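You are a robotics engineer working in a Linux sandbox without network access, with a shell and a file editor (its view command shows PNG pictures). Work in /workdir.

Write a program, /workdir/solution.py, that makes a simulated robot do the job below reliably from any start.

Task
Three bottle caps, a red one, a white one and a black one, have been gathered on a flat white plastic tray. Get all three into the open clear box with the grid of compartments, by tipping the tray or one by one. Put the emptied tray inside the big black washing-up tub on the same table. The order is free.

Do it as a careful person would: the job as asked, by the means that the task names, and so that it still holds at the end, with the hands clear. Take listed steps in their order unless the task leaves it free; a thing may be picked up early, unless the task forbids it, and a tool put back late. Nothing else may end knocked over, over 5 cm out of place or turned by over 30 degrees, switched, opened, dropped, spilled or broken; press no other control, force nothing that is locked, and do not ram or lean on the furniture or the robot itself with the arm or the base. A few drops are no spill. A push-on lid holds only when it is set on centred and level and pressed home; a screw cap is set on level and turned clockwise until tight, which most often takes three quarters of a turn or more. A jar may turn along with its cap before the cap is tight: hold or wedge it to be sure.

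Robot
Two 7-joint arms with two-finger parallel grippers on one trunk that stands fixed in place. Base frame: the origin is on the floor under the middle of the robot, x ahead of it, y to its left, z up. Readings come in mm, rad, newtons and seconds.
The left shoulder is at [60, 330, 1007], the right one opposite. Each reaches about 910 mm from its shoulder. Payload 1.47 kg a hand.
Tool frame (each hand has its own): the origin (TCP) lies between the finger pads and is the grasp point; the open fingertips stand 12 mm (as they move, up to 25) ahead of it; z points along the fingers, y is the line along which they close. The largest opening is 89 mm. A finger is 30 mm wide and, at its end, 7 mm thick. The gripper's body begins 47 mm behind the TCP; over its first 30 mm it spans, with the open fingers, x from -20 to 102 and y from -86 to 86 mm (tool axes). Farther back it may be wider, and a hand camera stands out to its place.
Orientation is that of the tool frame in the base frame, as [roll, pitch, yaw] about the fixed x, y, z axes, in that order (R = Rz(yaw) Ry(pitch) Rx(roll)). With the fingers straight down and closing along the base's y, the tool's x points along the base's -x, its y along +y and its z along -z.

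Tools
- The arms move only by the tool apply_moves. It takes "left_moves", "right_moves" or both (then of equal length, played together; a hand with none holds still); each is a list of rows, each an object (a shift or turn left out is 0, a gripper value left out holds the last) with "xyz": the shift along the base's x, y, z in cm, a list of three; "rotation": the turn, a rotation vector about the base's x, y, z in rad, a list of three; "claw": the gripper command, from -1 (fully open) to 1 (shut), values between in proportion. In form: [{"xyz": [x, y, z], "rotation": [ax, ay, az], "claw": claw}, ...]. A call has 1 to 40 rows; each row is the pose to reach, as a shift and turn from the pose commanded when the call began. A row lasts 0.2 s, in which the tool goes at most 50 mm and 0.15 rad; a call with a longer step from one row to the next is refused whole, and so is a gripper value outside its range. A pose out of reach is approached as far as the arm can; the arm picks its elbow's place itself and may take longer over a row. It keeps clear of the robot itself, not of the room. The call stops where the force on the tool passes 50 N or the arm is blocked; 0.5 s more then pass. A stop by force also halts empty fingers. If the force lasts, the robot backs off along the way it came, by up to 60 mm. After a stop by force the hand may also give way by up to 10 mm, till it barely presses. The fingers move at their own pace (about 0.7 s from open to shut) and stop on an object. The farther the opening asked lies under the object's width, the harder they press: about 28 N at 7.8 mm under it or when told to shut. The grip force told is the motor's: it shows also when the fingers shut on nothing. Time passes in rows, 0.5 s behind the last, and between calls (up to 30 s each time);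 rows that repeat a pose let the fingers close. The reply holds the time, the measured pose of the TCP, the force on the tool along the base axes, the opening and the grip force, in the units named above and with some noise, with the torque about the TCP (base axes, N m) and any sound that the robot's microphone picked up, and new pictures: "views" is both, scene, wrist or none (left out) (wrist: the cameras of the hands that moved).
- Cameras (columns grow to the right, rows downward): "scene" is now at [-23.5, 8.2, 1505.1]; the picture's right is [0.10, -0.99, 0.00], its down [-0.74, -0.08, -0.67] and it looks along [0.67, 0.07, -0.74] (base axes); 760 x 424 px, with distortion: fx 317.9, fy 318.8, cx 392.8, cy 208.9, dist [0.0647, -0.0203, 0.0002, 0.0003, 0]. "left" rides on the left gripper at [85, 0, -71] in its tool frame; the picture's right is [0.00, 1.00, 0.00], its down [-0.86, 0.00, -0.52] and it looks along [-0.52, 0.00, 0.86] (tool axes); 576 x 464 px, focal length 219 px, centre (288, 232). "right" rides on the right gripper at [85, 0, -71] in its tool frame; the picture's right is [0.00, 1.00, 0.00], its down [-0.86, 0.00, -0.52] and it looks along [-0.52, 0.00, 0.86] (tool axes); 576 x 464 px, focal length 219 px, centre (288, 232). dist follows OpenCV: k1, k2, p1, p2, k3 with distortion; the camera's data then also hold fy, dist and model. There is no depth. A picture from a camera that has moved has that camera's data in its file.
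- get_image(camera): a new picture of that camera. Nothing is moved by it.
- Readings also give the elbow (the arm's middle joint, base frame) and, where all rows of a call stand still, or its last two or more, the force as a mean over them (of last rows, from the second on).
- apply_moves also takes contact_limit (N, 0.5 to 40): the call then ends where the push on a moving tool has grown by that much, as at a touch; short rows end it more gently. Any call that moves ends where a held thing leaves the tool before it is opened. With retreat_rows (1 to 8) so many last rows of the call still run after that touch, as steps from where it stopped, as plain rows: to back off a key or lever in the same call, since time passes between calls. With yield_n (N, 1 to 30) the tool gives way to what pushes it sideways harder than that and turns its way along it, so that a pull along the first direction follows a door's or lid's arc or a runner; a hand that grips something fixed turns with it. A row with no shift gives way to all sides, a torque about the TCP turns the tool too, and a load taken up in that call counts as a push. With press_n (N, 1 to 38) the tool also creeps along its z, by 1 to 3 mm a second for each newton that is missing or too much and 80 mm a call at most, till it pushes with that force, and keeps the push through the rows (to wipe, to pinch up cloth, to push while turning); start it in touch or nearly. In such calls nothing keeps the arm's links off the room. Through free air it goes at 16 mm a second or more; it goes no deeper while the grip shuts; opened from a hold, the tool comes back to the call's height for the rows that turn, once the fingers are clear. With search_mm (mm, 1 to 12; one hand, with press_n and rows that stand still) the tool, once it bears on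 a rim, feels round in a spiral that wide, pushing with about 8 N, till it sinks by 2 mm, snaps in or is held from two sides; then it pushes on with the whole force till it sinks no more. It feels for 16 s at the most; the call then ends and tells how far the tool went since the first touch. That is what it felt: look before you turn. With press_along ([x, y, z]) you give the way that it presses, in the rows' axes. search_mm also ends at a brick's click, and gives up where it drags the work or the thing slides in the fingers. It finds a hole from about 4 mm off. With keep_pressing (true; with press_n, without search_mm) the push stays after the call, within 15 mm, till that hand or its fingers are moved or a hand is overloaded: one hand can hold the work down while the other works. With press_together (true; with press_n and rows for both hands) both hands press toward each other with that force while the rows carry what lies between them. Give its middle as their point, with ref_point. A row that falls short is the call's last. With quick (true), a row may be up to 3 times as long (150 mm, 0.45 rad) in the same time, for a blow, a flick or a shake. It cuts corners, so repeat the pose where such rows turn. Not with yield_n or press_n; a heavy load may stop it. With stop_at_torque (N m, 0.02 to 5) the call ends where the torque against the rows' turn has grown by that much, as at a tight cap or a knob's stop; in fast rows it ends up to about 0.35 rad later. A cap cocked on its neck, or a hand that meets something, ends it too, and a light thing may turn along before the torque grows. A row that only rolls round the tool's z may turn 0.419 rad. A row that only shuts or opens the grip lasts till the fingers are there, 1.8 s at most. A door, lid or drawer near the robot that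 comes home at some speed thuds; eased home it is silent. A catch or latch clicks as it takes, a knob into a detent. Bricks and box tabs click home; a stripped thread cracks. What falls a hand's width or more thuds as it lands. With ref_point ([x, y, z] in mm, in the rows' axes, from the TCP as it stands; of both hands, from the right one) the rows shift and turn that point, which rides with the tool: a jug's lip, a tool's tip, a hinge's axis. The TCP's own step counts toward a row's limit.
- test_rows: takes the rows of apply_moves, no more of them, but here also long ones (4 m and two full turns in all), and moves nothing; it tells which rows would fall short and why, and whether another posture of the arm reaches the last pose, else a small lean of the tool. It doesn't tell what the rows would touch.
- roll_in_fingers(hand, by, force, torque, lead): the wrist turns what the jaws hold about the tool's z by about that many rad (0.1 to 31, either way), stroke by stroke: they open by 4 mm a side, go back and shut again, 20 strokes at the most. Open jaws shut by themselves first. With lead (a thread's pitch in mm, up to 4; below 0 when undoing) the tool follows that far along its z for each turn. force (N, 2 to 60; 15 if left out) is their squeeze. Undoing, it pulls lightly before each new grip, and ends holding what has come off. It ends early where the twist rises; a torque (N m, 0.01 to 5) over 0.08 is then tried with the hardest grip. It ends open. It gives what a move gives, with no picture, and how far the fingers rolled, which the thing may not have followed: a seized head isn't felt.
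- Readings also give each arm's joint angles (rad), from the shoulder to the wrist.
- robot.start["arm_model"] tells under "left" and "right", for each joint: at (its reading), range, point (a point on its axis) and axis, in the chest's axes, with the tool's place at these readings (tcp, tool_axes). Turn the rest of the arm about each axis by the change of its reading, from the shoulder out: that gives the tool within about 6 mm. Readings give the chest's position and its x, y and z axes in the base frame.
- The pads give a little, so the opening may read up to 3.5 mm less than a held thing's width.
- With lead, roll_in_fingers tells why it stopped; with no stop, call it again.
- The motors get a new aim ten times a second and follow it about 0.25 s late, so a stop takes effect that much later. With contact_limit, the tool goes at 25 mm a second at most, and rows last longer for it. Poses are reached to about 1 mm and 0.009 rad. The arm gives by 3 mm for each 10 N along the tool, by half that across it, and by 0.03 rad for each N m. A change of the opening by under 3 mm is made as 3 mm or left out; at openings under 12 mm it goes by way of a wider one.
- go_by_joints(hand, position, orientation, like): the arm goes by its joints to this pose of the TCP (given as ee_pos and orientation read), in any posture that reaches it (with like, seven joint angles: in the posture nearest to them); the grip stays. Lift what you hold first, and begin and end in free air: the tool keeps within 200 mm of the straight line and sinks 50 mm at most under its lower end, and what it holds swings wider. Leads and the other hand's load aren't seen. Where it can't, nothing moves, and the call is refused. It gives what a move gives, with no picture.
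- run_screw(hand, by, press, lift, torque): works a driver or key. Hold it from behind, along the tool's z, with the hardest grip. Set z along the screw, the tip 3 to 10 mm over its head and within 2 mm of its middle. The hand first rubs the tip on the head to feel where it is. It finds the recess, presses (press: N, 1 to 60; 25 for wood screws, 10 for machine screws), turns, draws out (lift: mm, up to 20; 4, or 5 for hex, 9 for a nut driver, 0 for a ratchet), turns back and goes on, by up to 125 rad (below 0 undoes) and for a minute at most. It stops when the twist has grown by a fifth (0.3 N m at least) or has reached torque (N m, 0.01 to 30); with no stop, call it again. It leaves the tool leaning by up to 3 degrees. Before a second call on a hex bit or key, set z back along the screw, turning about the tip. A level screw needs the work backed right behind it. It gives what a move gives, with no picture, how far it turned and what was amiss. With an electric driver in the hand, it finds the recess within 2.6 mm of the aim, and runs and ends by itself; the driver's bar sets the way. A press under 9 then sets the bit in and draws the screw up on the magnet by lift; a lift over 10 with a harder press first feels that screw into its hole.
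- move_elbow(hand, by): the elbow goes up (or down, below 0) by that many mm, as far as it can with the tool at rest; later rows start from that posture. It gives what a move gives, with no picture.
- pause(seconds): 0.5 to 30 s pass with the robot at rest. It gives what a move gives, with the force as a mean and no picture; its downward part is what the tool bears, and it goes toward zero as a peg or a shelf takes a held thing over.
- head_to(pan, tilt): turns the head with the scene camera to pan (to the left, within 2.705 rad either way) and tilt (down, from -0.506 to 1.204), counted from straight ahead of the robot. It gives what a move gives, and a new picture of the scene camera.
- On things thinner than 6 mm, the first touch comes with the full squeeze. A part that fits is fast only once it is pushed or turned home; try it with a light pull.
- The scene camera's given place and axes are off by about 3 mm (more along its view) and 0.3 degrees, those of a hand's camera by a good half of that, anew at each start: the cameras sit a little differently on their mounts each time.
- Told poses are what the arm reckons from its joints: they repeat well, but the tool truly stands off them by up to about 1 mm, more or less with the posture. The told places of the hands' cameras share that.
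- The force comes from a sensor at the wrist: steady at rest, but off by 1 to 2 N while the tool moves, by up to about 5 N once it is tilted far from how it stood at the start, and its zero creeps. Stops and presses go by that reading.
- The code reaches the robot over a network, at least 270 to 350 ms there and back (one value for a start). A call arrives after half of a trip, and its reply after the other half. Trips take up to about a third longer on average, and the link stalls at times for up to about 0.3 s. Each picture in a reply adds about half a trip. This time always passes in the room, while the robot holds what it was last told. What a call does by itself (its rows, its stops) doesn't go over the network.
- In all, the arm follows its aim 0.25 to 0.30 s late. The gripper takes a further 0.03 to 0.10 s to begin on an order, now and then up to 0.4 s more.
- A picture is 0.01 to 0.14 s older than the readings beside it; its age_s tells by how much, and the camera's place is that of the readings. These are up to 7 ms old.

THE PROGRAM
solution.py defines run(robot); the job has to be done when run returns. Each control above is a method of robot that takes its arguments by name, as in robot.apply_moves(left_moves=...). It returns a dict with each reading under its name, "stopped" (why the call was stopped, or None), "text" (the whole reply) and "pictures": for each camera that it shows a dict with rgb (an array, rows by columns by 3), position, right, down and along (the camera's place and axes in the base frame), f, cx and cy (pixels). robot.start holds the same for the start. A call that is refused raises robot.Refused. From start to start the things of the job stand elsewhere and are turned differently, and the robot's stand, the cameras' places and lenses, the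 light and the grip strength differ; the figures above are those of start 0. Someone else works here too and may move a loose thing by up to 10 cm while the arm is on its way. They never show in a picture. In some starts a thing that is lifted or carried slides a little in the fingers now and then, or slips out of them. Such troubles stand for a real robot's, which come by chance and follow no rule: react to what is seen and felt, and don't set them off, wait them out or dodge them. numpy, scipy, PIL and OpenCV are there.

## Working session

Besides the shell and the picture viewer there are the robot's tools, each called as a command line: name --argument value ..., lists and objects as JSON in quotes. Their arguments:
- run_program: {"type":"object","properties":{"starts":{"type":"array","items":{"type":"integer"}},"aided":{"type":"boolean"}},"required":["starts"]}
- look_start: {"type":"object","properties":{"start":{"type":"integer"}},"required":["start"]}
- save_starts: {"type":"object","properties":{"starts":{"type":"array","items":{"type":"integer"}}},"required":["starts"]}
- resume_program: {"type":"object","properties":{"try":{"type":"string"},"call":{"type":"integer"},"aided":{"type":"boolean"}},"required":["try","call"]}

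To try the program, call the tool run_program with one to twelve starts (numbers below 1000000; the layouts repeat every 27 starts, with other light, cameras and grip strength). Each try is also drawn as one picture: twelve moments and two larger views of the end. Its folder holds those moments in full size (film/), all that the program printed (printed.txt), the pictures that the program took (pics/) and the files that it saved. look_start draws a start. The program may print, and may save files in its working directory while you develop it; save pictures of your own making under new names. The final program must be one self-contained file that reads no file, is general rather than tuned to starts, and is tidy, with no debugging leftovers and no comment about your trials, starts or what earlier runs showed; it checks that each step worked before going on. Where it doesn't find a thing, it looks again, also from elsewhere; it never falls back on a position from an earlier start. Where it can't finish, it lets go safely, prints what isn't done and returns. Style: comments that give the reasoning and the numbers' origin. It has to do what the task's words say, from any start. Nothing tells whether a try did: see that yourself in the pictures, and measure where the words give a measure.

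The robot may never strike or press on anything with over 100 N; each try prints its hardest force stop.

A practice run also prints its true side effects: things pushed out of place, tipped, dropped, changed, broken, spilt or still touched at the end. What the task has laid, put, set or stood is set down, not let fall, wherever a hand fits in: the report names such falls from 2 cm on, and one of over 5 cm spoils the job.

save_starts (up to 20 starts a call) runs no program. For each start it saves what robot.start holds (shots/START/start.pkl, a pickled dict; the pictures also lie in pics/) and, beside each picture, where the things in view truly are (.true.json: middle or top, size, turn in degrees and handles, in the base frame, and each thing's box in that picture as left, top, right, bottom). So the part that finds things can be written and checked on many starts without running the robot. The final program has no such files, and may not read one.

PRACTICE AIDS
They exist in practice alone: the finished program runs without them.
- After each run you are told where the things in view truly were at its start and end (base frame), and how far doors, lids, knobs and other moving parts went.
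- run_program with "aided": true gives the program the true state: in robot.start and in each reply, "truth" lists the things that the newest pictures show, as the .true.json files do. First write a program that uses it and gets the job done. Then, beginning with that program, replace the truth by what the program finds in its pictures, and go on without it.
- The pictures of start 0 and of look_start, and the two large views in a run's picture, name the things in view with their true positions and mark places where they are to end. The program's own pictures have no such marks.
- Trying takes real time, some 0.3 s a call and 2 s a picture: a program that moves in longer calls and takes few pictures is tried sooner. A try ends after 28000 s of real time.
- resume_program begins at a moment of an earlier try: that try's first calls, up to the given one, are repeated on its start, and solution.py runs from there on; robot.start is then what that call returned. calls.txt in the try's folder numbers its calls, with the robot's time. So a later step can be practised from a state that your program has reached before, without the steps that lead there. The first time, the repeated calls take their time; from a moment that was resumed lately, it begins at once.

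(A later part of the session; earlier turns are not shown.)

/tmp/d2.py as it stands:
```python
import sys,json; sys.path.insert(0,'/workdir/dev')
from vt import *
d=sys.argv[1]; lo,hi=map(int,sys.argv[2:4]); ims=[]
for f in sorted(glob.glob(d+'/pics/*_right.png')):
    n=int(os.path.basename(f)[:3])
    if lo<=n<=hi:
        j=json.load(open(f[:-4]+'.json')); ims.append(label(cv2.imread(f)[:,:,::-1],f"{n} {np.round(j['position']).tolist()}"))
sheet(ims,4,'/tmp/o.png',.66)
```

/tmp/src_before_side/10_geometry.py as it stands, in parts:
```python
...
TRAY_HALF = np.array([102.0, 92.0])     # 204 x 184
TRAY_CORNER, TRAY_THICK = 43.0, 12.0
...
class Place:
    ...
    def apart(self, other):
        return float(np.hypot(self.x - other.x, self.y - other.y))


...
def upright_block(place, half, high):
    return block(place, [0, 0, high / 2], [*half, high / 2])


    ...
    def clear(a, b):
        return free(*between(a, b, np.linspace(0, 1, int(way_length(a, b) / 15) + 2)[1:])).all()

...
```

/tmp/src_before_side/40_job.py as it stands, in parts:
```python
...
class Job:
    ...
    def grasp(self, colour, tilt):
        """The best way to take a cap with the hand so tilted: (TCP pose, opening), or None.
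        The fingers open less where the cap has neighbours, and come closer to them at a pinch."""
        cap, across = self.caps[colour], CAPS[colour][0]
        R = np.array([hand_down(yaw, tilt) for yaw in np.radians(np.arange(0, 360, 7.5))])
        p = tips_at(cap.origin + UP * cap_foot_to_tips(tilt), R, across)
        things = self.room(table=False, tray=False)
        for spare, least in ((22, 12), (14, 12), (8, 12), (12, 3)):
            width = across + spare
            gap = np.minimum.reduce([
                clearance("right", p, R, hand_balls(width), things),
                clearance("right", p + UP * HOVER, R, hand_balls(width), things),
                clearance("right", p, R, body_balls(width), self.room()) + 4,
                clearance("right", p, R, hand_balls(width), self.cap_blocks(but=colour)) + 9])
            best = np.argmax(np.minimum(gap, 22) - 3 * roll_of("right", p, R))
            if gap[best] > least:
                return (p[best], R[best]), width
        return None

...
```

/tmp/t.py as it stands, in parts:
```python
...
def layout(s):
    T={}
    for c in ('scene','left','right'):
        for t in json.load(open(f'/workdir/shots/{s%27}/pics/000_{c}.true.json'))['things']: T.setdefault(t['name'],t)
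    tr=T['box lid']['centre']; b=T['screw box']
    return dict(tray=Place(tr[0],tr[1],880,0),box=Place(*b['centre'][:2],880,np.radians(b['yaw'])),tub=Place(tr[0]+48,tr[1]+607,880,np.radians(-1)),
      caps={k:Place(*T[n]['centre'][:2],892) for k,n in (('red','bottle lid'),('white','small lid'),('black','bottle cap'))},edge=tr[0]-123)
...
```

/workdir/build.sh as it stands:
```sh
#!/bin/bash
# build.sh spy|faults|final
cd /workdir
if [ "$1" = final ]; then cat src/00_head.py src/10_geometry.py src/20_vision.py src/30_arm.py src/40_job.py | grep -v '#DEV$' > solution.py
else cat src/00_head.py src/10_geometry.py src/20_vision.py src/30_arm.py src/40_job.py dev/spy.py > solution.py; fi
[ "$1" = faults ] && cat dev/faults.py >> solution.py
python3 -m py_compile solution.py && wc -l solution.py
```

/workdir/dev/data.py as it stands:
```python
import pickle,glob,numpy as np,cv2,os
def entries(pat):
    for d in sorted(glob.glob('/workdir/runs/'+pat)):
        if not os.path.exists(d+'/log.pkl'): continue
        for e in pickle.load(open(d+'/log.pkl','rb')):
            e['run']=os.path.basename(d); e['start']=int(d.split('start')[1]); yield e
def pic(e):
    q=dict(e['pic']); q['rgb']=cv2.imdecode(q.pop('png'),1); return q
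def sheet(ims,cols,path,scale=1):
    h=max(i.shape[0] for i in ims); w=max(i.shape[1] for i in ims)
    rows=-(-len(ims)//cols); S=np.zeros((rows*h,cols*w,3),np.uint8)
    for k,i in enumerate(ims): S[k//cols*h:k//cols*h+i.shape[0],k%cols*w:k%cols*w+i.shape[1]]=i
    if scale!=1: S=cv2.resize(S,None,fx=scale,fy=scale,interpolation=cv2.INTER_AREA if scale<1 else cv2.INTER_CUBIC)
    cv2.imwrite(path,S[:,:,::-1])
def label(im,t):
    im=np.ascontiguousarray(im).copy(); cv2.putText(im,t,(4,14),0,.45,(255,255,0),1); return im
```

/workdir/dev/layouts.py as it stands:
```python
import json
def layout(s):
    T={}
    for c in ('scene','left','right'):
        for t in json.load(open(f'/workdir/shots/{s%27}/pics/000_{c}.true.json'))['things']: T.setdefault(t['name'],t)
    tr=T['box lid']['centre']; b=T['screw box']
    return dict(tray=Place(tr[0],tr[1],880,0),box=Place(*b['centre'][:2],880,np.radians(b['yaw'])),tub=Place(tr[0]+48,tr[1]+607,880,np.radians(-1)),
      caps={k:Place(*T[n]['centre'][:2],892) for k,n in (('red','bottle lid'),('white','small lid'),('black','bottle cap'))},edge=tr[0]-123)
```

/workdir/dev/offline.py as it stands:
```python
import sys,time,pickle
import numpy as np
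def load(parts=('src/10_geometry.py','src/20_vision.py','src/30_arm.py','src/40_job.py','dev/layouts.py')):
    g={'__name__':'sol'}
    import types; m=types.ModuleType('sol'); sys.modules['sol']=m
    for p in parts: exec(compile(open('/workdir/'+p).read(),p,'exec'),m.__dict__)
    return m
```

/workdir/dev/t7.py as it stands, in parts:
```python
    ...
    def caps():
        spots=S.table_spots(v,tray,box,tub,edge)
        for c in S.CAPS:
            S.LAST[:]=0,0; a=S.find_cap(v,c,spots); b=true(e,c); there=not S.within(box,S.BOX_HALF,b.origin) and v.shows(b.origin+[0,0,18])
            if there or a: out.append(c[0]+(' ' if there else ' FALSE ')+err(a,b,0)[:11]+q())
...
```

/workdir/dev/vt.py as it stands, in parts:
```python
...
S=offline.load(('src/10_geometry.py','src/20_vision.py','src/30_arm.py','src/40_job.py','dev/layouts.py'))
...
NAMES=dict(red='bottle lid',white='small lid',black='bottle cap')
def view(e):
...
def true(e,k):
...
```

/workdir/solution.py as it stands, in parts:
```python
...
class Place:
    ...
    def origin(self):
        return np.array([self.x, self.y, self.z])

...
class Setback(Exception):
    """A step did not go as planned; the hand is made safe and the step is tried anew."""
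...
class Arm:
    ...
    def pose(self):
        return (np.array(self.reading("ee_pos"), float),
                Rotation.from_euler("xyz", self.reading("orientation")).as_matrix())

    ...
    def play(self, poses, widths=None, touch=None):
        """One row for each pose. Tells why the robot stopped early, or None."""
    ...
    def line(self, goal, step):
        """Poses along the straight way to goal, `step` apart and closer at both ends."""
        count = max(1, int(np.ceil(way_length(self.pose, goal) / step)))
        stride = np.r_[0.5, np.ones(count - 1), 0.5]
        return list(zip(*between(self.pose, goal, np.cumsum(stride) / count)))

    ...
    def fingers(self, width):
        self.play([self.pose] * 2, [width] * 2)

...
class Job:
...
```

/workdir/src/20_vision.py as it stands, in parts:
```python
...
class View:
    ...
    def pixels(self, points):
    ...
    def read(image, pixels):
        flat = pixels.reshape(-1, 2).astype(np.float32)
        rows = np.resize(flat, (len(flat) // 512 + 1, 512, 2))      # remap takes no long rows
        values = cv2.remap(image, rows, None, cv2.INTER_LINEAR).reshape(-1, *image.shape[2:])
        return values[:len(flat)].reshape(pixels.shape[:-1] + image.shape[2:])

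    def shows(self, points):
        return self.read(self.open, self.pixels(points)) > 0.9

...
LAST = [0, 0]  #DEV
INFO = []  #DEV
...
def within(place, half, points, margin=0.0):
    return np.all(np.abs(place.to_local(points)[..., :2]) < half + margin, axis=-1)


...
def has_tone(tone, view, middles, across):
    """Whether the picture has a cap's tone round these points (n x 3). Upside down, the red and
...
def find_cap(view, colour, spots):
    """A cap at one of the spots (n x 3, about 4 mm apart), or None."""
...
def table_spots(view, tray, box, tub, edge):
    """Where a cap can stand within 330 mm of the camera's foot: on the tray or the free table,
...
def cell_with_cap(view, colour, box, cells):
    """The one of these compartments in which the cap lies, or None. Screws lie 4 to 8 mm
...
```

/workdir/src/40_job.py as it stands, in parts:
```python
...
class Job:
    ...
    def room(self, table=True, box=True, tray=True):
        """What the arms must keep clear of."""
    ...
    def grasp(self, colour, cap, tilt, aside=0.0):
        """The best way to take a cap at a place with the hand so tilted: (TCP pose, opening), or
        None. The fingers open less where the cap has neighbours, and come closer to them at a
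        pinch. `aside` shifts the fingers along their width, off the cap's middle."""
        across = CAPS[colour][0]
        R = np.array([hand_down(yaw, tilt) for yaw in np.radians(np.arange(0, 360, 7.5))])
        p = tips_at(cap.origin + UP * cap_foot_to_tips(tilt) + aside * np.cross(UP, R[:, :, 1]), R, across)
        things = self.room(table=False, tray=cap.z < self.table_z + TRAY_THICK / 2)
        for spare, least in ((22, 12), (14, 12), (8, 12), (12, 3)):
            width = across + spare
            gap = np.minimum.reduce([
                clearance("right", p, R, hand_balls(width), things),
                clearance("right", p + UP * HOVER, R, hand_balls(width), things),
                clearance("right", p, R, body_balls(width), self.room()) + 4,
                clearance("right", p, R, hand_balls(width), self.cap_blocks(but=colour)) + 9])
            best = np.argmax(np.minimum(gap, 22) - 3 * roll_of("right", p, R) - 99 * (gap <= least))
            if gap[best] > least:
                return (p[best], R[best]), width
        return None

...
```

```bash
cat /tmp/bash_jobs.1000/7d149f0dbdf4/std*; cd /workdir; sed -n 52,66p runs/031_start182/calls.txt
```

```text
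real	9m41.349s
user	17m21.132s
sys	0m3.978s
1564 solution.py
('black', 'box', 'lid', 'none') 103
('black', 'box', 'open', 'direct') 83
('black', 'box', 'open', 'free') 18
('black', 'box', 'open', 'none') 105
('black', 'tray', '', 'direct') 123
('black', 'tray', '', 'free') 71
('black', 'tray', '', 'none') 46
('white', 'box', 'lid', 'none') 101
('white', 'box', 'open', 'direct') 96
('white', 'box', 'open', 'free') 4
('white', 'box', 'open', 'none') 98
('white', 'tray', '', 'direct') 221
('white', 'tray', '', 'none') 15
[(0, [780.0, -125.0]), (0, [847.0, -118.0]), (0, [867.0, -63.0]), (0, [860.0, 4.0]), (1, [708.0, 13.0]), (1, [751.0, 65.0]), (1, [726.0, 117.0]), (1, [673.0, 160.0]), (2, [689.0, 120.0]), (2, [622.0, 119.0]), (3, [735.0, 129.0]), (3, [668.0, 129.0]), (3, [611.0, 109.0]), (4, [741.0, -54.0]), (4, [780.0, -8.0]), (4, [747.0, 50.0]), (4, [713.0, 108.0]), (4, [679.0, 166.0]), (4, [621.0, 162.0]), (4, [563.0, 128.0]), (4, [661.0, -112.0]), (4, [594.0, -112.0]), (5, [669.0, 41.0]), (5, [639.0, 101.0]), (6, [788.0, -48.0]), (6, [789.0, 19.0]), (6, [743.0, -423.0]), (7, [911.0, 20.0]), (7, [877.0, 77.0]), (7, [830.0, 116.0]), (7, [772.0, 81.0]), (7, [715.0, 47.0]), (7, [768.0, -189.0]), (7, [711.0, -162.0]), (8, [803.0, -139.0]), (8, [810.0, -72.0]), (9, [732.0, -43.0]), (9, [723.0, 14.0]), (9, [684.0, 69.0]), (10, [721.0, -6.0]), (10, [729.0, -260.0]), (10, [787.0, -254.0]), (10, [844.0, -220.0]), (10, [768.0, -289.0]), (10, [711.0, -262.0]), (10, [743.0, -473.0]), (11, [767.0, -217.0]), (11, [757.0, -151.0]), (11, [748.0, -84.0]), (11, [626.0, -76.0]), (11, [668.0, -339.0]), (11, [544.0, -312.0]), (12, [842.0, -37.0]), (12, [786.0, -0.0]), (12, [727.0, 14.0]), (12, [818.0, -289.0]), (12, [761.0, -262.0]), (12, [793.0, -473.0]), (12, [828.0, -421.0]), (12, [828.0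, -354.0]), (13, [787.0, -286.0]), (13, [847.0, -256.0]), (13, [907.0, -225.0]), (13, [905.0, -167.0]), (13, [875.0, -107.0]), (13, [743.0, -523.0]), (13, [778.0, -471.0]), (14, [804.0, -44.0]), (14, [776.0, 16.0]), (14, [733.0, 60.0]), (14, [672.0, 31.0]), (14, [711.0, -212.0]), (14, [644.0, -212.0]), (14, [577.0, -217.0]), (14, [743.0, -423.0]), (15, [783.0, -184.0]), (15, [838.0, -146.0]), (15, [894.0, -108.0]), (15, [886.0, -51.0]), (15, [848.0, 5.0]), (15, [743.0, -423.0]), (16, [742.0, -80.0]), (17, [775.0, -267.0]), (17, [806.0, -218.0]), (17, [814.0, -151.0]), (17, [661.0, -262.0]), (18, [786.0, -164.0]), (18, [841.0, -125.0]), (18, [832.0, -68.0]), (18, [793.0, -13.0]), (18, [743.0, -473.0]), (19, [848.0, -185.0]), (19, [831.0, -120.0]), (19, [798.0, -69.0]), (19, [733.0, -85.0]), (19, [711.0, -312.0]), (19, [644.0, -312.0]), (19, [743.0, -523.0]), (19, [778.0, -471.0]), (20, [717.0, -30.0]), (20, [734.0, 35.0]), (20, [690.0, 73.0]), (20, [625.0, 90.0]), (20, [743.0, -423.0]), (21, [901.0, 28.0]), (21, [883.0, 93.0]), (21, [849.0, 143.0]), (21, [784.0, 126.0]), (21, [719.0, 108.0]), (21, [654.0, 91.0]), (21, [818.0, -189.0]), (21, [761.0, -162.0]), (21, [793.0, -373.0]), (21, [828.0, -321.0]), (21, [828.0, -254.0]), (22, [881.0, -229.0]), (22, [909.0, -168.0]), (22, [915.0, -108.0]), (22, [854.0, -79.0]), (22, [793.0, -51.0]), (22, [732.0, -22.0]), (22, [687.0, -59.0]), (22, [743.0, -523.0]), (22, [778.0, -471.0]), (23, [807.0, -34.0]), (23, [788.0, 31.0]), (23, [753.0, 80.0]), (23, [688.0, 62.0]), (23, [711.0, -162.0]), (23, [644.0, -162.0]), (23, [577.0, -167.0]), (24, [796.0, -95.0]), (24, [800.0, -28.0]), (24, [783.0, 30.0]), (24, [716.0, 33.0]), (24, [668.0, -189.0]), (24, [611.0, -162.0]), (24, [544.0, -162.0]), (25, [836.0, 79.0]), (25, [770.0, 93.0]), (25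, [710.0, 85.0]), (25, [743.0, -423.0]), (26, [838.0, -155.0]), (26, [866.0, -94.0]), (26, [870.0, -33.0]), (26, [809.0, -6.0]), (26, [747.0, 22.0]), (26, [686.0, 49.0]), (26, [768.0, -239.0]), (26, [711.0, -212.0]), (26, [743.0, -423.0])]
52 112.1 s apply_moves
53 114.0 s apply_moves
54 114.5 s test_rows
55 116.6 s apply_moves
56 118.3 s apply_moves
57 118.6 s test_rows
58 120.4 s apply_moves
59 122.4 s apply_moves
60 122.8 s get_image
61 127.1 s apply_moves
62 127.5 s test_rows
63 129.1 s apply_moves
64 129.5 s get_image
65 133.8 s apply_moves
66 134.2 s test_rows
```

```bash
cd /workdir; python3 - <<'E'
p='src/40_job.py'; s=open(p).read()
old='''        things = self.room(table=False, tray=cap.z < self.table_z + TRAY_THICK / 2)
'''
new='''        things = self.room(table=False, tray=False)
        if cap.z < self.table_z + TRAY_THICK / 2:   # beside the tray; three blocks follow its round corners
            things += [upright_block(self.tray, TRAY_HALF - cut, TRAY_THICK) for cut in ([0, 30], [30, 0], 12)]
'''
assert old in s
open(p,'w').write(s.replace(old,new))
E
./build.sh final; cat dev/faults.py
```

```text
1566 solution.py


# ---- development only: fault injection by falsifying the program's beliefs
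def _faults(job_cls):
    def once(name, when, act):
        old=getattr(job_cls,name)
        def new(self,*a,**k):
            if name not in self.__dict__.setdefault('_done',set()) and when(self,*a):
                self._done.add(name); act(self,*a)
            return old(self,*a,**k)
        setattr(job_cls,name,new)
    def rng(self,k): return np.random.default_rng(int(abs(self.robot.start['left_ee_pos'][0])*10+abs(self.robot.start['pictures']['scene']['position'][0])*1000)+k)
    def box(self,*a):
        r=rng(self,0); d=self.box.axes@[r.uniform(-60,60),-r.uniform(20,50),0]
        print('FAULT box',d.round()); self.box=replace(self.box.shifted(d),yaw=self.box.yaw+r.uniform(-.15,.15))
    def tub(self,*a):
        r=rng(self,1); d=np.r_[r.uniform(-60,30),r.uniform(-30,50),0]; print('FAULT tub',d.round()); self.tub=self.tub.shifted(d)
    def tray(self,*a):
        r=rng(self,2); d=np.r_[r.uniform(-40,60),r.uniform(-70,0),0]; print('FAULT tray',d.round()); self.tray=self.tray.shifted(d)
    def tray2(self,*a):
        r=rng(self,3); d=self.edge.axes@np.r_[0,r.choice([-1,1])*r.uniform(20,50),0]; t=self.tray; self.tray=t.shifted(d)
        if not self.tray_grip(self.tray): self.tray=t.shifted(-d)
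        if not self.tray_grip(self.tray): self.tray=t
        print('FAULT tray at edge',d.round())
    def slip(self,*a):
        print('FAULT tray let slip'); self.left.fingers(50); self.left.back_off(self.left.hold.away); self.left.fingers(0)
    once('put_cap',lambda s,*a:rng(s,5).random()<.7,box)
    once('lay_tray',lambda s,*a:True,lambda s,*a:(slip if rng(s,4).random()<.4 else tub)(s))
    once('bring_tray_to_edge',lambda s,*a:rng(s,6).random()<.6,tray)
    once('take_tray',lambda s,*a:rng(s,7).random()<.6,tray2)
_faults(Job)
```

resume_program --try "031_start182" --call 60

```text
start 182: the program ran to its end; ended at 356 s after 108 calls; force stops 0; side effects: none; picture: runs/032_start182/film.png
truly, at the start (base frame, mm): bottle lid middle [599.0, -340.0, 902.0], turned 41.0 degrees; screw box middle [623.0, -37.0, 899.0], turned 75.0 degrees; small lid middle [732.0, -251.0, 900.0], turned -154.0 degrees; bottle cap middle [700.0, -320.0, 902.0], turned -90.0 degrees; box lid middle [660.0, -320.0, 886.0], turned -90.0 degrees; screw box latch middle [534.0, -13.0, 1085.0], turned to 62.0 degrees (shut 0.0, open 100.0); screw box lid middle [536.0, -14.0, 991.0], turned to 96.0 degrees (shut 0.0, open 100.0); washing-up tub middle [708.0, 287.0, 947.0], turned -91.0 degrees
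truly, at the end (base frame, mm): bottle lid middle [660.0, -45.0, 896.0], turned 38.0 degrees; screw box middle [623.0, -38.0, 899.0], turned 75.0 degrees; small lid middle [634.0, -119.0, 893.0], turned -67.0 degrees; bottle cap middle [669.0, 19.0, 898.0], turned -80.0 degrees; box lid middle [707.0, 320.0, 890.0], turned 2.0 degrees; wash tub top [708.0, 288.0, 884.0], turned -91.0 degrees
truly, parts that move: screw box latch turns from 0 (shut) to 100 (open) degrees: 62 at the start, 62 to 62 on the way, 62 at the end; screw box lid turns from 0 (shut) to 100 (open) degrees: 96 at the start, 96 to 96 on the way, 96 at the end; left stove knob turns from 0 (shut) to 160 (open) degrees: 0 at the start, 0 to 0 on the way, 0 at the end; igniter button slides from 0 (shut) to 5 (open) mm: -0 at the start, -0 to -0 on the way, -0 at the end; right stove knob turns from 0 (shut) to 160 (open) degrees: 0 at the start, 0 to 0 on the way, 0 at the end
Done: the caps are in the box, the tray is in the tub.
```

```bash
cd /workdir; ls runs/032_start182/pics | grep png | tr '\n' ' '; python3 /tmp/d2.py runs/032_start182 88 175
```

```text
079_right.png 084_scene.png 088_right.png 092_right.png 096_right.png 099_right.png 103_right.png 106_right.png 110_right.png 115_right.png 119_right.png 132_right.png 136_right.png 140_right.png 146_right.png 151_right.png 156_right.png 164_scene.png 170_right.png 178_scene.png 180_scene.png 189_scene.png 200_left.png 
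```

View /tmp/o.png

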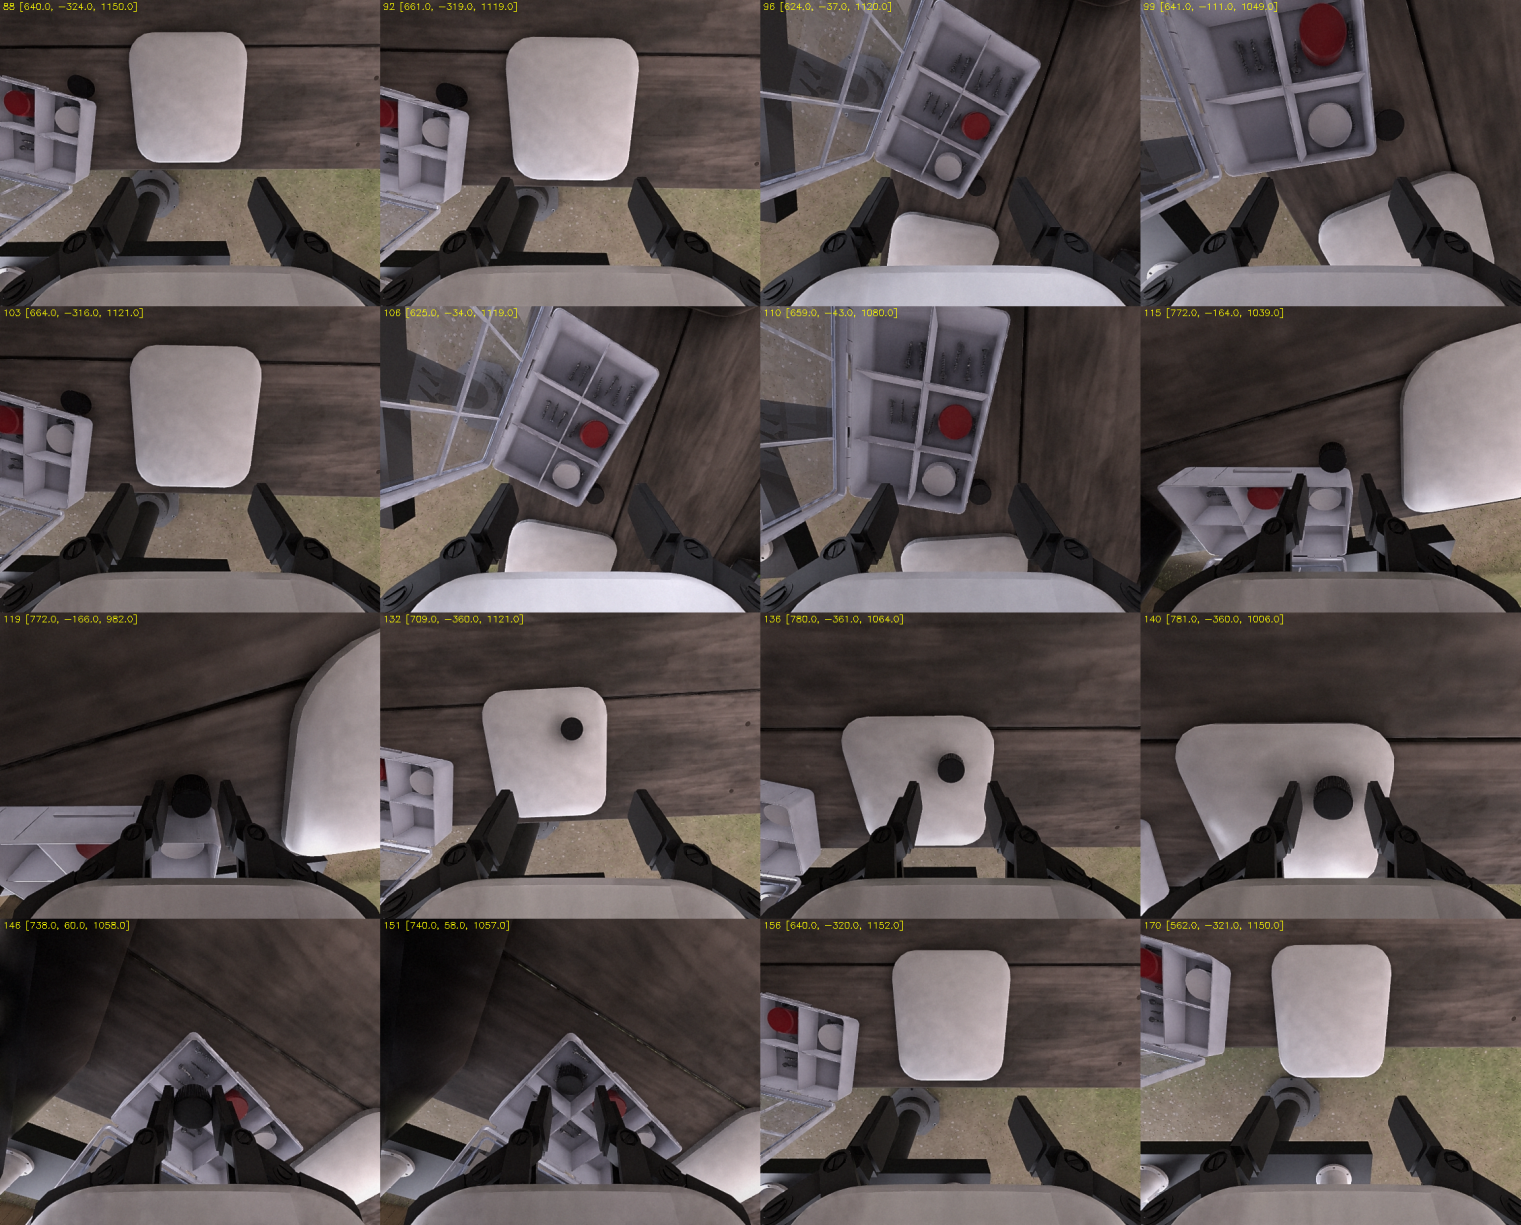

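```bash
cd /workdir; cp solution.py /tmp/final_v4.py; cat > dev/drops.py <<'E'


# ---- development only: each cap is let go once, somewhere on its way
def _drops():
    old_move, old_take = Arm.move, Job.take_cap
    state = dict(left=None, seen=set())
    def take(self, colour, *a):
        old_take(self, colour, *a)
        r = np.random.default_rng(int(abs(self.robot.start['pictures']['scene']['position'][0]) * 1000) + len(colour) + ord(colour[0]))
        if colour not in state['seen']:
            state['seen'].add(colour); state['left'] = r.uniform(5, 170)
    def move(self, goal, step=35.0, touch=None):
        if state['left'] is not None and self.hand == 'right' and self.hold and self.gripping:
            d = np.linalg.norm(goal[0] - self.pose[0])
            if d > state['left']:
                poses = self.line(goal, step); k = max(1, int(len(poses) * state['left'] / d)); state['left'] = None
                poses = poses[:k + 2]; w = self.asked
                self.play(poses, ([w] * (k - 1) + [w + 18] * 3)[:len(poses)]); self.fingers(w + 18)
                raise Setback(f'DROPPED at {self.pose[0].round()}')
            state['left'] -= d
        return old_move(self, goal, step, touch)
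    def free(self, colour, old=Job.free_cap):
        print('FREE', colour, self.caps[colour].origin.round()); old(self, colour)
    Arm.move, Job.take_cap, Job.free_cap = move, take, free
_drops()
E
./build.sh spy; cat dev/drops.py >> solution.py; python3 -m py_compile solution.py
```

```text
1622 solution.py
```

run_program --starts '[300,303,306,309,312,315,318,321]' --aided true

```text
start 300: the program ran to its end; ended at 645 s after 348 calls; force stops 0; side effects: none; picture: runs/033_start300/film.png
truly, at the start (base frame, mm): bottle lid middle [583.0, -207.0, 902.0], turned 57.0 degrees; screw box middle [699.0, 6.0, 899.0], turned -90.0 degrees; small lid middle [559.0, -304.0, 900.0], turned -43.0 degrees; bottle cap middle [650.0, -270.0, 902.0], turned -90.0 degrees; box lid middle [610.0, -270.0, 886.0], turned -90.0 degrees; screw box latch middle [791.0, 7.0, 1085.0], turned to 62.0 degrees (shut 0.0, open 100.0)
truly, at the end (base frame, mm): bottle lid middle [676.0, 13.0, 900.0], turned -4.0 degrees; screw box middle [699.0, 6.0, 899.0], turned -90.0 degrees; small lid middle [668.0, -62.0, 900.0], turned -94.0 degrees; bottle cap middle [678.0, 14.0, 900.0], turned -23.0 degrees; box lid middle [657.0, 369.0, 890.0], turned 0.0 degrees; wash tub top [661.0, 339.0, 884.0], turned -91.0 degrees
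truly, parts that move: screw box latch turns from 0 (shut) to 100 (open) degrees: 62 at the start, 62 to 62 on the way, 62 at the end; screw box lid turns from 0 (shut) to 100 (open) degrees: 96 at the start, 96 to 96.1 on the way, 96.1 at the end; left stove knob turns from 0 (shut) to 160 (open) degrees: 0 at the start, 0 to 0 on the way, 0 at the end; igniter button slides from 0 (shut) to 5 (open) mm: -0 at the start, -0 to -0 on the way, -0 at the end; right stove knob turns from 0 (shut) to 160 (open) degrees: 0 at the start, 0 to 0 on the way, 0 at the end; left wind shield turns from 0 (shut) to 100 (open) degrees: 92 at the start, 92 to 92 on the way, 92 at the end
DROPPED at [ 612. -195.  985.]
the white cap is not where it was
DROPPED at [ 617. -110.  981.]
the red cap is not seen in its compartment
DROPPED at [ 656. -156.  978.]
the black cap is not seen in its compartment
NOT DONE: the black cap was not seen in the box
cpu 139

start 303: the program ran to its end; ended at 426 s after 183 calls; force stops 0; side effects: none; picture: runs/033_start303/film.png
truly, at the start (base frame, mm): bottle lid middle [599.0, -267.0, 902.0], turned 53.0 degrees; screw box middle [665.0, -10.0, 899.0], turned -1.0 degrees; small lid middle [613.0, -340.0, 900.0], turned -99.0 degrees; bottle cap middle [700.0, -320.0, 902.0], turned -90.0 degrees; box lid middle [660.0, -320.0, 886.0], turned -90.0 degrees; screw box latch middle [667.0, 81.0, 1085.0], turned to 62.0 degrees (shut 0.0, open 100.0); screw box lid middle [667.0, 80.0, 991.0], turned to 96.0 degrees (shut 0.0, open 100.0); washing-up tub middle [708.0, 287.0, 947.0], turned -91.0 degrees
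truly, at the end (base frame, mm): bottle lid middle [663.0, -40.0, 903.0], turned -18.0 degrees; screw box middle [665.0, -10.0, 899.0], turned -1.0 degrees; small lid middle [739.0, -35.0, 900.0], turned 16.0 degrees; bottle cap middle [648.0, 44.0, 902.0], turned -166.0 degrees; box lid middle [710.0, 321.0, 890.0], turned 2.0 degrees; wash tub top [710.0, 289.0, 884.0], turned -91.0 degrees
truly, parts that move: screw box latch turns from 0 (shut) to 100 (open) degrees: 62 at the start, 62 to 62 on the way, 62 at the end; screw box lid turns from 0 (shut) to 100 (open) degrees: 96 at the start, 96 to 96 on the way, 96 at the end; left stove knob turns from 0 (shut) to 160 (open) degrees: 0 at the start, 0 to 0 on the way, 0 at the end; igniter button slides from 0 (shut) to 5 (open) mm: -0 at the start, -0 to -0 on the way, -0 at the end; right stove knob turns from 0 (shut) to 160 (open) degrees: 0 at the start, 0 to 0 on the way, 0 at the end
DROPPED at [ 631. -199.  983.]
the white cap is not where it was
the white cap is not seen in its compartment
DROPPED at [ 640. -118.  984.]
DROPPED at [ 694. -244.  978.]
Done: the caps are in the box, the tray is in the tub.
cpu 118

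start 306: the program ran to its end; ended at 336 s after 185 calls; force stops 0; side effects: none; picture: runs/033_start306/film.png
truly, at the start (base frame, mm): bottle lid middle [527.0, -202.0, 902.0], turned 170.0 degrees; screw box middle [601.0, -27.0, 899.0], turned 35.0 degrees; small lid middle [625.0, -203.0, 900.0], turned -53.0 degrees; bottle cap middle [600.0, -270.0, 902.0], turned -90.0 degrees; box lid middle [560.0, -270.0, 886.0], turned -90.0 degrees; wash tub top [608.0, 337.0, 884.0], turned -91.0 degrees; screw box latch middle [548.0, 48.0, 1085.0], turned to 62.0 degrees (shut 0.0, open 100.0); screw box lid middle [549.0, 47.0, 991.0], turned to 96.0 degrees (shut 0.0, open 100.0); washing-up tub middle [608.0, 337.0, 947.0], turned -91.0 degrees
truly, at the end (base frame, mm): bottle lid middle [571.0, -98.0, 901.0], turned -79.0 degrees; screw box middle [601.0, -27.0, 899.0], turned 35.0 degrees; small lid middle [620.0, -55.0, 894.0], turned -32.0 degrees; bottle cap middle [663.0, -22.0, 900.0], turned 149.0 degrees; box lid middle [603.0, 373.0, 890.0], turned 1.0 degrees; wash tub top [604.0, 342.0, 884.0], turned -91.0 degrees; small jar middle [599.0, 613.0, 936.0], turned -80.0 degrees; jar spatula middle [573.0, 587.0, 898.0], turned -66.0 degrees
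truly, parts that move: screw box latch turns from 0 (shut) to 100 (open) degrees: 62 at the start, 62 to 62 on the way, 62 at the end; screw box lid turns from 0 (shut) to 100 (open) degrees: 96 at the start, 96 to 96 on the way, 96 at the end; left stove knob turns from 0 (shut) to 160 (open) degrees: 0 at the start, 0 to 0 on the way, 0 at the end; igniter button slides from 0 (shut) to 5 (open) mm: -0 at the start, -0 to -0 on the way, -0 at the end; right stove knob turns from 0 (shut) to 160 (open) degrees: 0 at the start, 0 to 0 on the way, 0 at the end; left wind shield turns from 0 (shut) to 100 (open) degrees: 92 at the start, 92 to 92 on the way, 92 at the end
DROPPED at [ 633. -177.  984.]
the red cap is not where it was
DROPPED at [ 561. -109.  975.]
the red cap is not seen in its compartment
DROPPED at [658. -75. 976.]
Done: the caps are in the box, the tray is in the tub.
cpu 40

start 309: the program ran to its end; ended at 551 s after 312 calls; force stops 0; side effects: none; picture: runs/033_start309/film.png
truly, at the start (base frame, mm): bottle lid middle [638.0, -329.0, 902.0], turned -104.0 degrees; screw box middle [745.0, -121.0, 899.0], turned -123.0 degrees; small lid middle [640.0, -431.0, 900.0], turned 54.0 degrees; bottle cap middle [750.0, -370.0, 902.0], turned -90.0 degrees; box lid middle [710.0, -370.0, 886.0], turned -90.0 degrees; washing-up tub middle [758.0, 237.0, 947.0], turned -91.0 degrees; screw box latch middle [822.0, -171.0, 1085.0], turned to 62.0 degrees (shut 0.0, open 100.0)
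truly, at the end (base frame, mm): bottle lid middle [720.0, -105.0, 903.0], turned 89.0 degrees; screw box middle [745.0, -121.0, 899.0], turned -123.0 degrees; small lid middle [679.0, -174.0, 895.0], turned 154.0 degrees; bottle cap middle [722.0, -105.0, 913.0], turned -53.0 degrees; box lid middle [754.0, 267.0, 890.0], turned 0.0 degrees; wash tub top [757.0, 238.0, 884.0], turned -91.0 degrees
truly, parts that move: screw box latch turns from 0 (shut) to 100 (open) degrees: 62 at the start, 62 to 62 on the way, 62 at the end; screw box lid turns from 0 (shut) to 100 (open) degrees: 96 at the start, 96 to 96 on the way, 96 at the end; left stove knob turns from 0 (shut) to 160 (open) degrees: 0 at the start, 0 to 0 on the way, 0 at the end; right stove knob turns from 0 (shut) to 160 (open) degrees: 0 at the start, 0 to 0 on the way, 0 at the end; igniter button slides from 0 (shut) to 5 (open) mm: -0 at the start, -0 to -0 on the way, -0 at the end
DROPPED at [ 639. -380.  989.]
DROPPED at [ 662. -242.  994.]
the red cap is not where it was
the red cap is not seen in its compartment
DROPPED at [ 730. -342.  997.]
NOT DONE: the red cap was not seen in the box
cpu 111

start 312: the program ran to its end; ended at 520 s after 283 calls; force stops 0; side effects: none; picture: runs/033_start312/film.png
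truly, at the start (base frame, mm): bottle lid middle [718.0, -391.0, 902.0], turned -139.0 degrees; screw box middle [763.0, -90.0, 899.0], turned 34.0 degrees; small lid middle [611.0, -380.0, 900.0], turned -88.0 degrees; bottle cap middle [700.0, -320.0, 902.0], turned -90.0 degrees; box lid middle [660.0, -320.0, 886.0], turned -90.0 degrees; screw box latch middle [712.0, -14.0, 1085.0], turned to 62.0 degrees (shut 0.0, open 100.0)
truly, at the end (base frame, mm): screw box middle [763.0, -90.0, 899.0], turned 34.0 degrees; small lid middle [721.0, -154.0, 893.0], turned -34.0 degrees; bottle cap middle [772.0, -125.0, 896.0], turned -79.0 degrees; box lid middle [705.0, 317.0, 890.0], turned 1.0 degrees; wash tub top [708.0, 287.0, 884.0], turned -91.0 degrees
truly, parts that move: screw box latch turns from 0 (shut) to 100 (open) degrees: 62 at the start, 62 to 62 on the way, 62 at the end; screw box lid turns from 0 (shut) to 100 (open) degrees: 96 at the start, 96 to 96 on the way, 96 at the end; left stove knob turns from 0 (shut) to 160 (open) degrees: 0 at the start, 0 to 0 on the way, 0 at the end; right stove knob turns from 0 (shut) to 160 (open) degrees: 0 at the start, 0 to 0 on the way, 0 at the end; igniter button slides from 0 (shut) to 5 (open) mm: -0 at the start, -0 to -0 on the way, -0 at the end; left wind shield turns from 0 (shut) to 100 (open) degrees: 92 at the start, 92 to 92 on the way, 92 at the end
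DROPPED at [ 632. -323.  993.]
the red cap is not where it was
DROPPED at [ 699. -291.  987.]
DROPPED at [ 735. -224.  977.]
NOT DONE: the red cap was not seen in the box
cpu 105

start 315: the program ran to its end; ended at 380 s after 194 calls; force stops 0; side effects: none; picture: runs/033_start315/film.png
truly, at the start (base frame, mm): bottle lid middle [696.0, -444.0, 902.0], turned -78.0 degrees; screw box middle [710.0, -109.0, 899.0], turned 35.0 degrees; small lid middle [707.0, -305.0, 900.0], turned 154.0 degrees; bottle cap middle [700.0, -370.0, 902.0], turned -90.0 degrees; box lid middle [660.0, -370.0, 886.0], turned -90.0 degrees; screw box latch middle [658.0, -33.0, 1085.0], turned to 62.0 degrees (shut 0.0, open 100.0); screw box lid middle [659.0, -35.0, 991.0], turned to 96.0 degrees (shut 0.0, open 100.0)
truly, at the end (base frame, mm): bottle lid middle [729.0, -137.0, 896.0], turned -116.0 degrees; screw box middle [710.0, -109.0, 899.0], turned 35.0 degrees; small lid middle [674.0, -178.0, 901.0], turned -108.0 degrees; bottle cap middle [773.0, -98.0, 902.0], turned 43.0 degrees; box lid middle [710.0, 275.0, 890.0], turned 3.0 degrees; wash tub top [708.0, 240.0, 884.0], turned -92.0 degrees
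truly, parts that move: screw box latch turns from 0 (shut) to 100 (open) degrees: 62 at the start, 62 to 62 on the way, 62 at the end; screw box lid turns from 0 (shut) to 100 (open) degrees: 96 at the start, 96 to 96 on the way, 96 at the end; left stove knob turns from 0 (shut) to 160 (open) degrees: 0 at the start, 0 to 0 on the way, 0 at the end; igniter button slides from 0 (shut) to 5 (open) mm: -0 at the start, -0 to -0 on the way, -0 at the end; right stove knob turns from 0 (shut) to 160 (open) degrees: 0 at the start, 0 to 0 on the way, 0 at the end; left wind shield turns from 0 (shut) to 100 (open) degrees: 92 at the start, 92 to 92 on the way, 92 at the end
missed the white cap
DROPPED at [ 671. -217.  978.]
the white cap is not where it was
FREE red [ 698. -449.  881.]
no way to bring the red cap into the box
DROPPED at [ 697. -380.  990.]
DROPPED at [ 748. -203.  977.]
Done: the caps are in the box, the tray is in the tub.
cpu 53

start 318: the program ran to its end; ended at 403 s after 200 calls; force stops 0; side effects: none; picture: runs/033_start318/film.png
truly, at the start (base frame, mm): bottle lid middle [657.0, -234.0, 902.0], turned -169.0 degrees; screw box middle [772.0, 31.0, 899.0], turned -165.0 degrees; small lid middle [662.0, -325.0, 900.0], turned -14.0 degrees; bottle cap middle [750.0, -270.0, 902.0], turned -90.0 degrees; box lid middle [710.0, -270.0, 886.0], turned -90.0 degrees
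truly, at the end (base frame, mm): bottle lid middle [762.0, 65.0, 896.0], turned -149.0 degrees; screw box middle [772.0, 31.0, 899.0], turned -165.0 degrees; small lid middle [698.0, 47.0, 893.0], turned -26.0 degrees; bottle cap middle [701.0, -42.0, 900.0], turned -165.0 degrees; box lid middle [755.0, 368.0, 890.0], turned 1.0 degrees; wash tub top [758.0, 337.0, 884.0], turned -91.0 degrees
truly, parts that move: screw box latch turns from 0 (shut) to 100 (open) degrees: 62 at the start, 62 to 62 on the way, 62 at the end; screw box lid turns from 0 (shut) to 100 (open) degrees: 96 at the start, 96 to 96 on the way, 96 at the end; left stove knob turns from 0 (shut) to 160 (open) degrees: 0 at the start, 0 to 0 on the way, 0 at the end; right stove knob turns from 0 (shut) to 160 (open) degrees: 0 at the start, 0 to 0 on the way, 0 at the end; igniter button slides from 0 (shut) to 5 (open) mm: -0 at the start, -0 to -0 on the way, -0 at the end
the white cap is not where it was
DROPPED at [ 698. -277. 1011.]
the right hand did not get there (stopped in row 4 (right hand): the held thing left the tool; the commanded pose is now the measured one)
DROPPED at [ 642. -193. 1023.]
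DROPPED at [ 678. -186.  987.]
the black cap is not seen in its compartment
Done: the caps are in the box, the tray is in the tub.
cpu 85

start 321: the program ran to its end; ended at 366 s after 180 calls; force stops 0; side effects: none; picture: runs/033_start321/film.png
truly, at the start (base frame, mm): bottle lid middle [508.0, -202.0, 902.0], turned 54.0 degrees; screw box middle [675.0, -53.0, 899.0], turned 177.0 degrees; small lid middle [500.0, -343.0, 900.0], turned 76.0 degrees; bottle cap middle [600.0, -270.0, 902.0], turned -90.0 degrees; box lid middle [560.0, -270.0, 886.0], turned -90.0 degrees; wash tub top [608.0, 337.0, 884.0], turned -91.0 degrees; screw box latch middle [670.0, -145.0, 1085.0], turned to 62.0 degrees (shut 0.0, open 100.0); screw box lid middle [670.0, -143.0, 991.0], turned to 96.0 degrees (shut 0.0, open 100.0); washing-up tub middle [608.0, 337.0, 947.0], turned -91.0 degrees
truly, at the end (base frame, mm): bottle lid middle [679.0, -18.0, 896.0], turned 3.0 degrees; screw box middle [675.0, -53.0, 899.0], turned 177.0 degrees; small lid middle [605.0, -17.0, 901.0], turned -20.0 degrees; bottle cap middle [591.0, -100.0, 900.0], turned 112.0 degrees; box lid middle [596.0, 371.0, 890.0], turned 7.0 degrees; wash tub top [606.0, 338.0, 884.0], turned -91.0 degrees; small jar middle [599.0, 613.0, 936.0], turned -80.0 degrees; jar spatula middle [573.0, 587.0, 898.0], turned -66.0 degrees
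truly, parts that move: screw box latch turns from 0 (shut) to 100 (open) degrees: 62 at the start, 62 to 62 on the way, 62 at the end; screw box lid turns from 0 (shut) to 100 (open) degrees: 96 at the start, 96 to 96 on the way, 96 at the end; left stove knob turns from 0 (shut) to 160 (open) degrees: 0 at the start, 0 to 0 on the way, 0 at the end; igniter button slides from 0 (shut) to 5 (open) mm: -0 at the start, -0 to -0 on the way, -0 at the end; right stove knob turns from 0 (shut) to 160 (open) degrees: 0 at the start, 0 to 0 on the way, 0 at the end
DROPPED at [ 512. -159. 1067.]
DROPPED at [ 520.  -70. 1046.]
the red cap is not where it was
DROPPED at [ 599. -198. 1123.]
Done: the caps are in the box, the tray is in the tub.
cpu 59
```

```bash
cd /workdir; ./build.sh final
```

```text
1566 solution.py
```

```bash
cd /workdir; cat > /tmp/e8.py <<'E'
import sys; sys.path.insert(0,'/workdir/dev')
from vt import *
ims=[]
for run,c in (('033_start300','red'),('033_start309','red'),('033_start306','red'),('033_start303','white')):
    k=0
    for e in entries(run):
        if e['cam']!='right' or NAMES[c] not in e['truth'] or 'screw box' not in e['truth']: continue
        box=true(e,'box'); b=true(e,c); v=view(e)
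        if S.within(box,S.BOX_HALF,b.origin) and v.shows(b.origin+[0,0,15]) and e['rd']['right_grasp_force']<5 and k<6:
            S.INFO.clear(); a=S.cell_with_cap(v,c,box,list(range(6))); k+=1
            x,y=v.pixels(b.origin+[0,0,15]).astype(int); im=np.pad(v.picture['rgb'],((60,60),(60,60),(0,0)))[y:y+120,x:x+120]
            ims.append(label(cv2.resize(im,None,fx=2,fy=2,interpolation=cv2.INTER_CUBIC),f"{run[-3:]} {e['n']} {e['why'][0][:4]} {a} t{e['truth'][NAMES[c]].get('tilt')}"))
    while len(ims)%6: ims.append(np.zeros((240,240,3),np.uint8))
sheet(ims,6,'/tmp/o.png')
last=None
for e in entries('033_start312'):
    t=e['truth'].get(NAMES['red'])
    if t and (NAMES['red'] in e['fresh']) and t['centre']!=last: last=t['centre']; print(e['n'],e['cam'],e['why'][:2],t['centre'],t.get('tilt'))
print(S.layout(312)['edge'])
E
python3 /tmp/e8.py
```

```text
4 scene ['survey', 'move_caps'] [718.0, -391.0, 902.0] 0
50 right ['take_cap', 'take'] [669.0, -366.0, 902.0] 0
73 right ['look_down_at', 'search_cap'] [625.0, -380.0, 902.0] 180
255 right ['look_down_at', 'look_at_tray'] [556.0, -381.0, 902.0] 180
270 scene ['head_view', 'lay_tray'] [1053.0, 322.0, 890.0] 180
537.0
```

View /tmp/o.png

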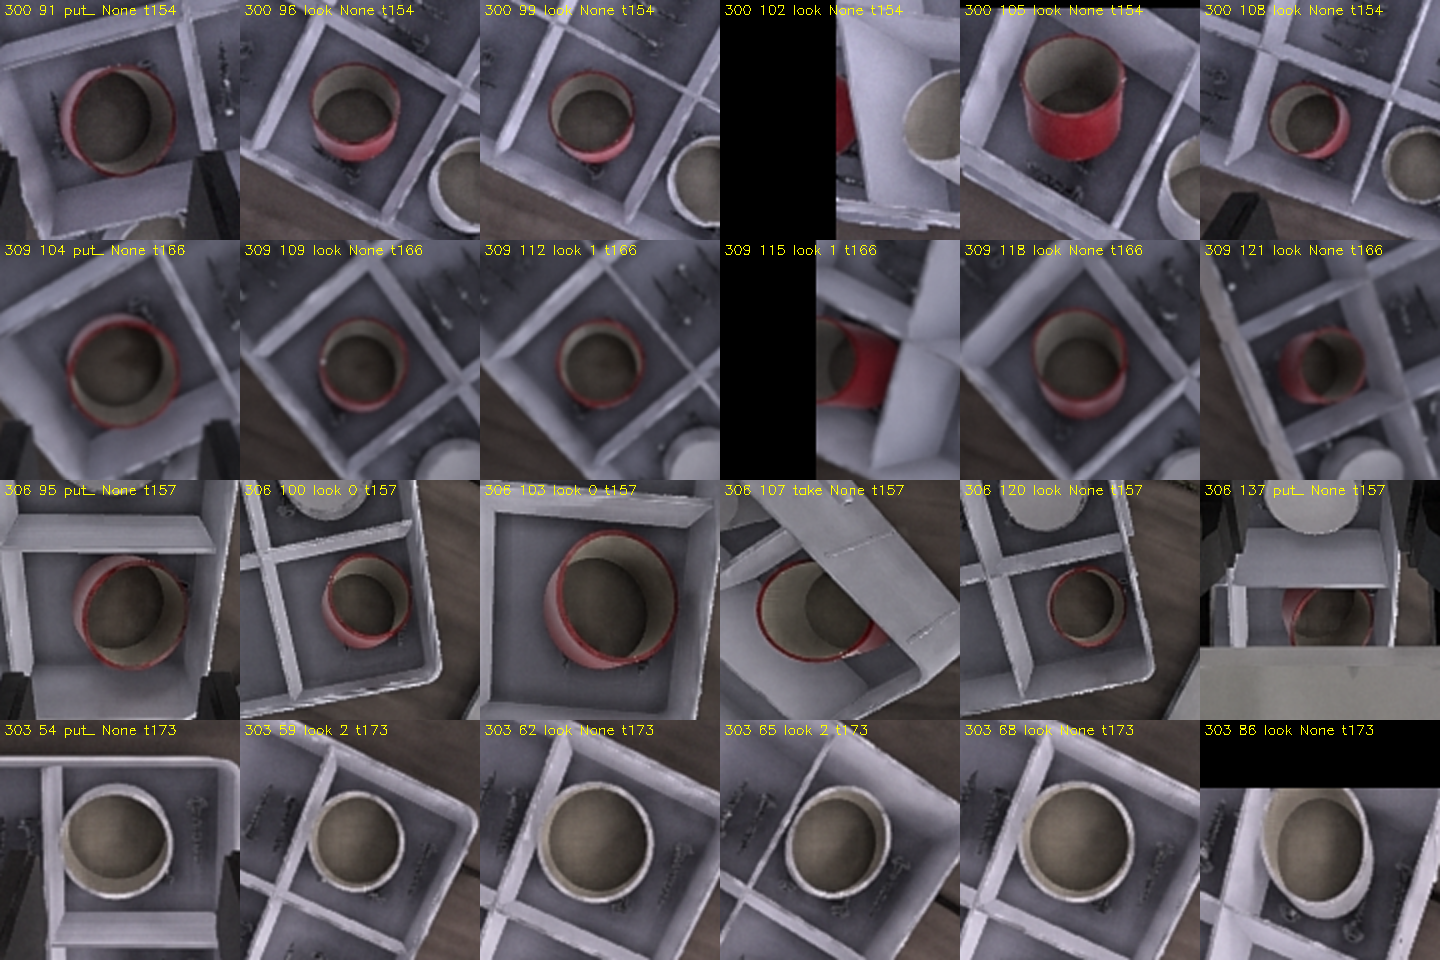

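```bash
cd /workdir; cat > /tmp/e9.py <<'E'
import sys; sys.path.insert(0,'/workdir/dev')
from vt import *
ims=[]
c='red'
for e in entries('033*'):
    if e['cam']!='right' or NAMES[c] not in e['fresh'] or 'screw box' not in e['truth'] or e['rd']['right_grasp_force']>5: continue
    box=true(e,'box'); b=true(e,c); v=view(e); T=e['truth'][NAMES[c]]
    if T.get('tilt',0)<40 or S.within(box,S.BOX_HALF,b.origin) or not v.shows(b.origin+[0,0,15]): continue
    tray,tub,edge=(true(e,k) for k in('tray','tub','edge'))
    S.INFO.clear(); a=S.find_cap(v,c,S.table_spots(v,tray,box,tub,edge))
    S.has_tone('red',v,(b.origin+[0,0,20])[None],42); red=S.LAST[2]
    x,y=v.pixels(b.origin+[0,0,15]).astype(int); im=np.pad(v.picture['rgb'],((45,45),(45,45),(0,0)))[y:y+90,x:x+90]
    ims.append(label(cv2.resize(im,None,fx=2,fy=2,interpolation=cv2.INTER_CUBIC),f"{e['run'][-3:]} {e['n']} {a and round(a.apart(b),1)} r{red:.2f}"))
print(len(ims)); sheet(ims[:48],8,'/tmp/o.png')
E
python3 /tmp/e9.py
```

```text
45
```

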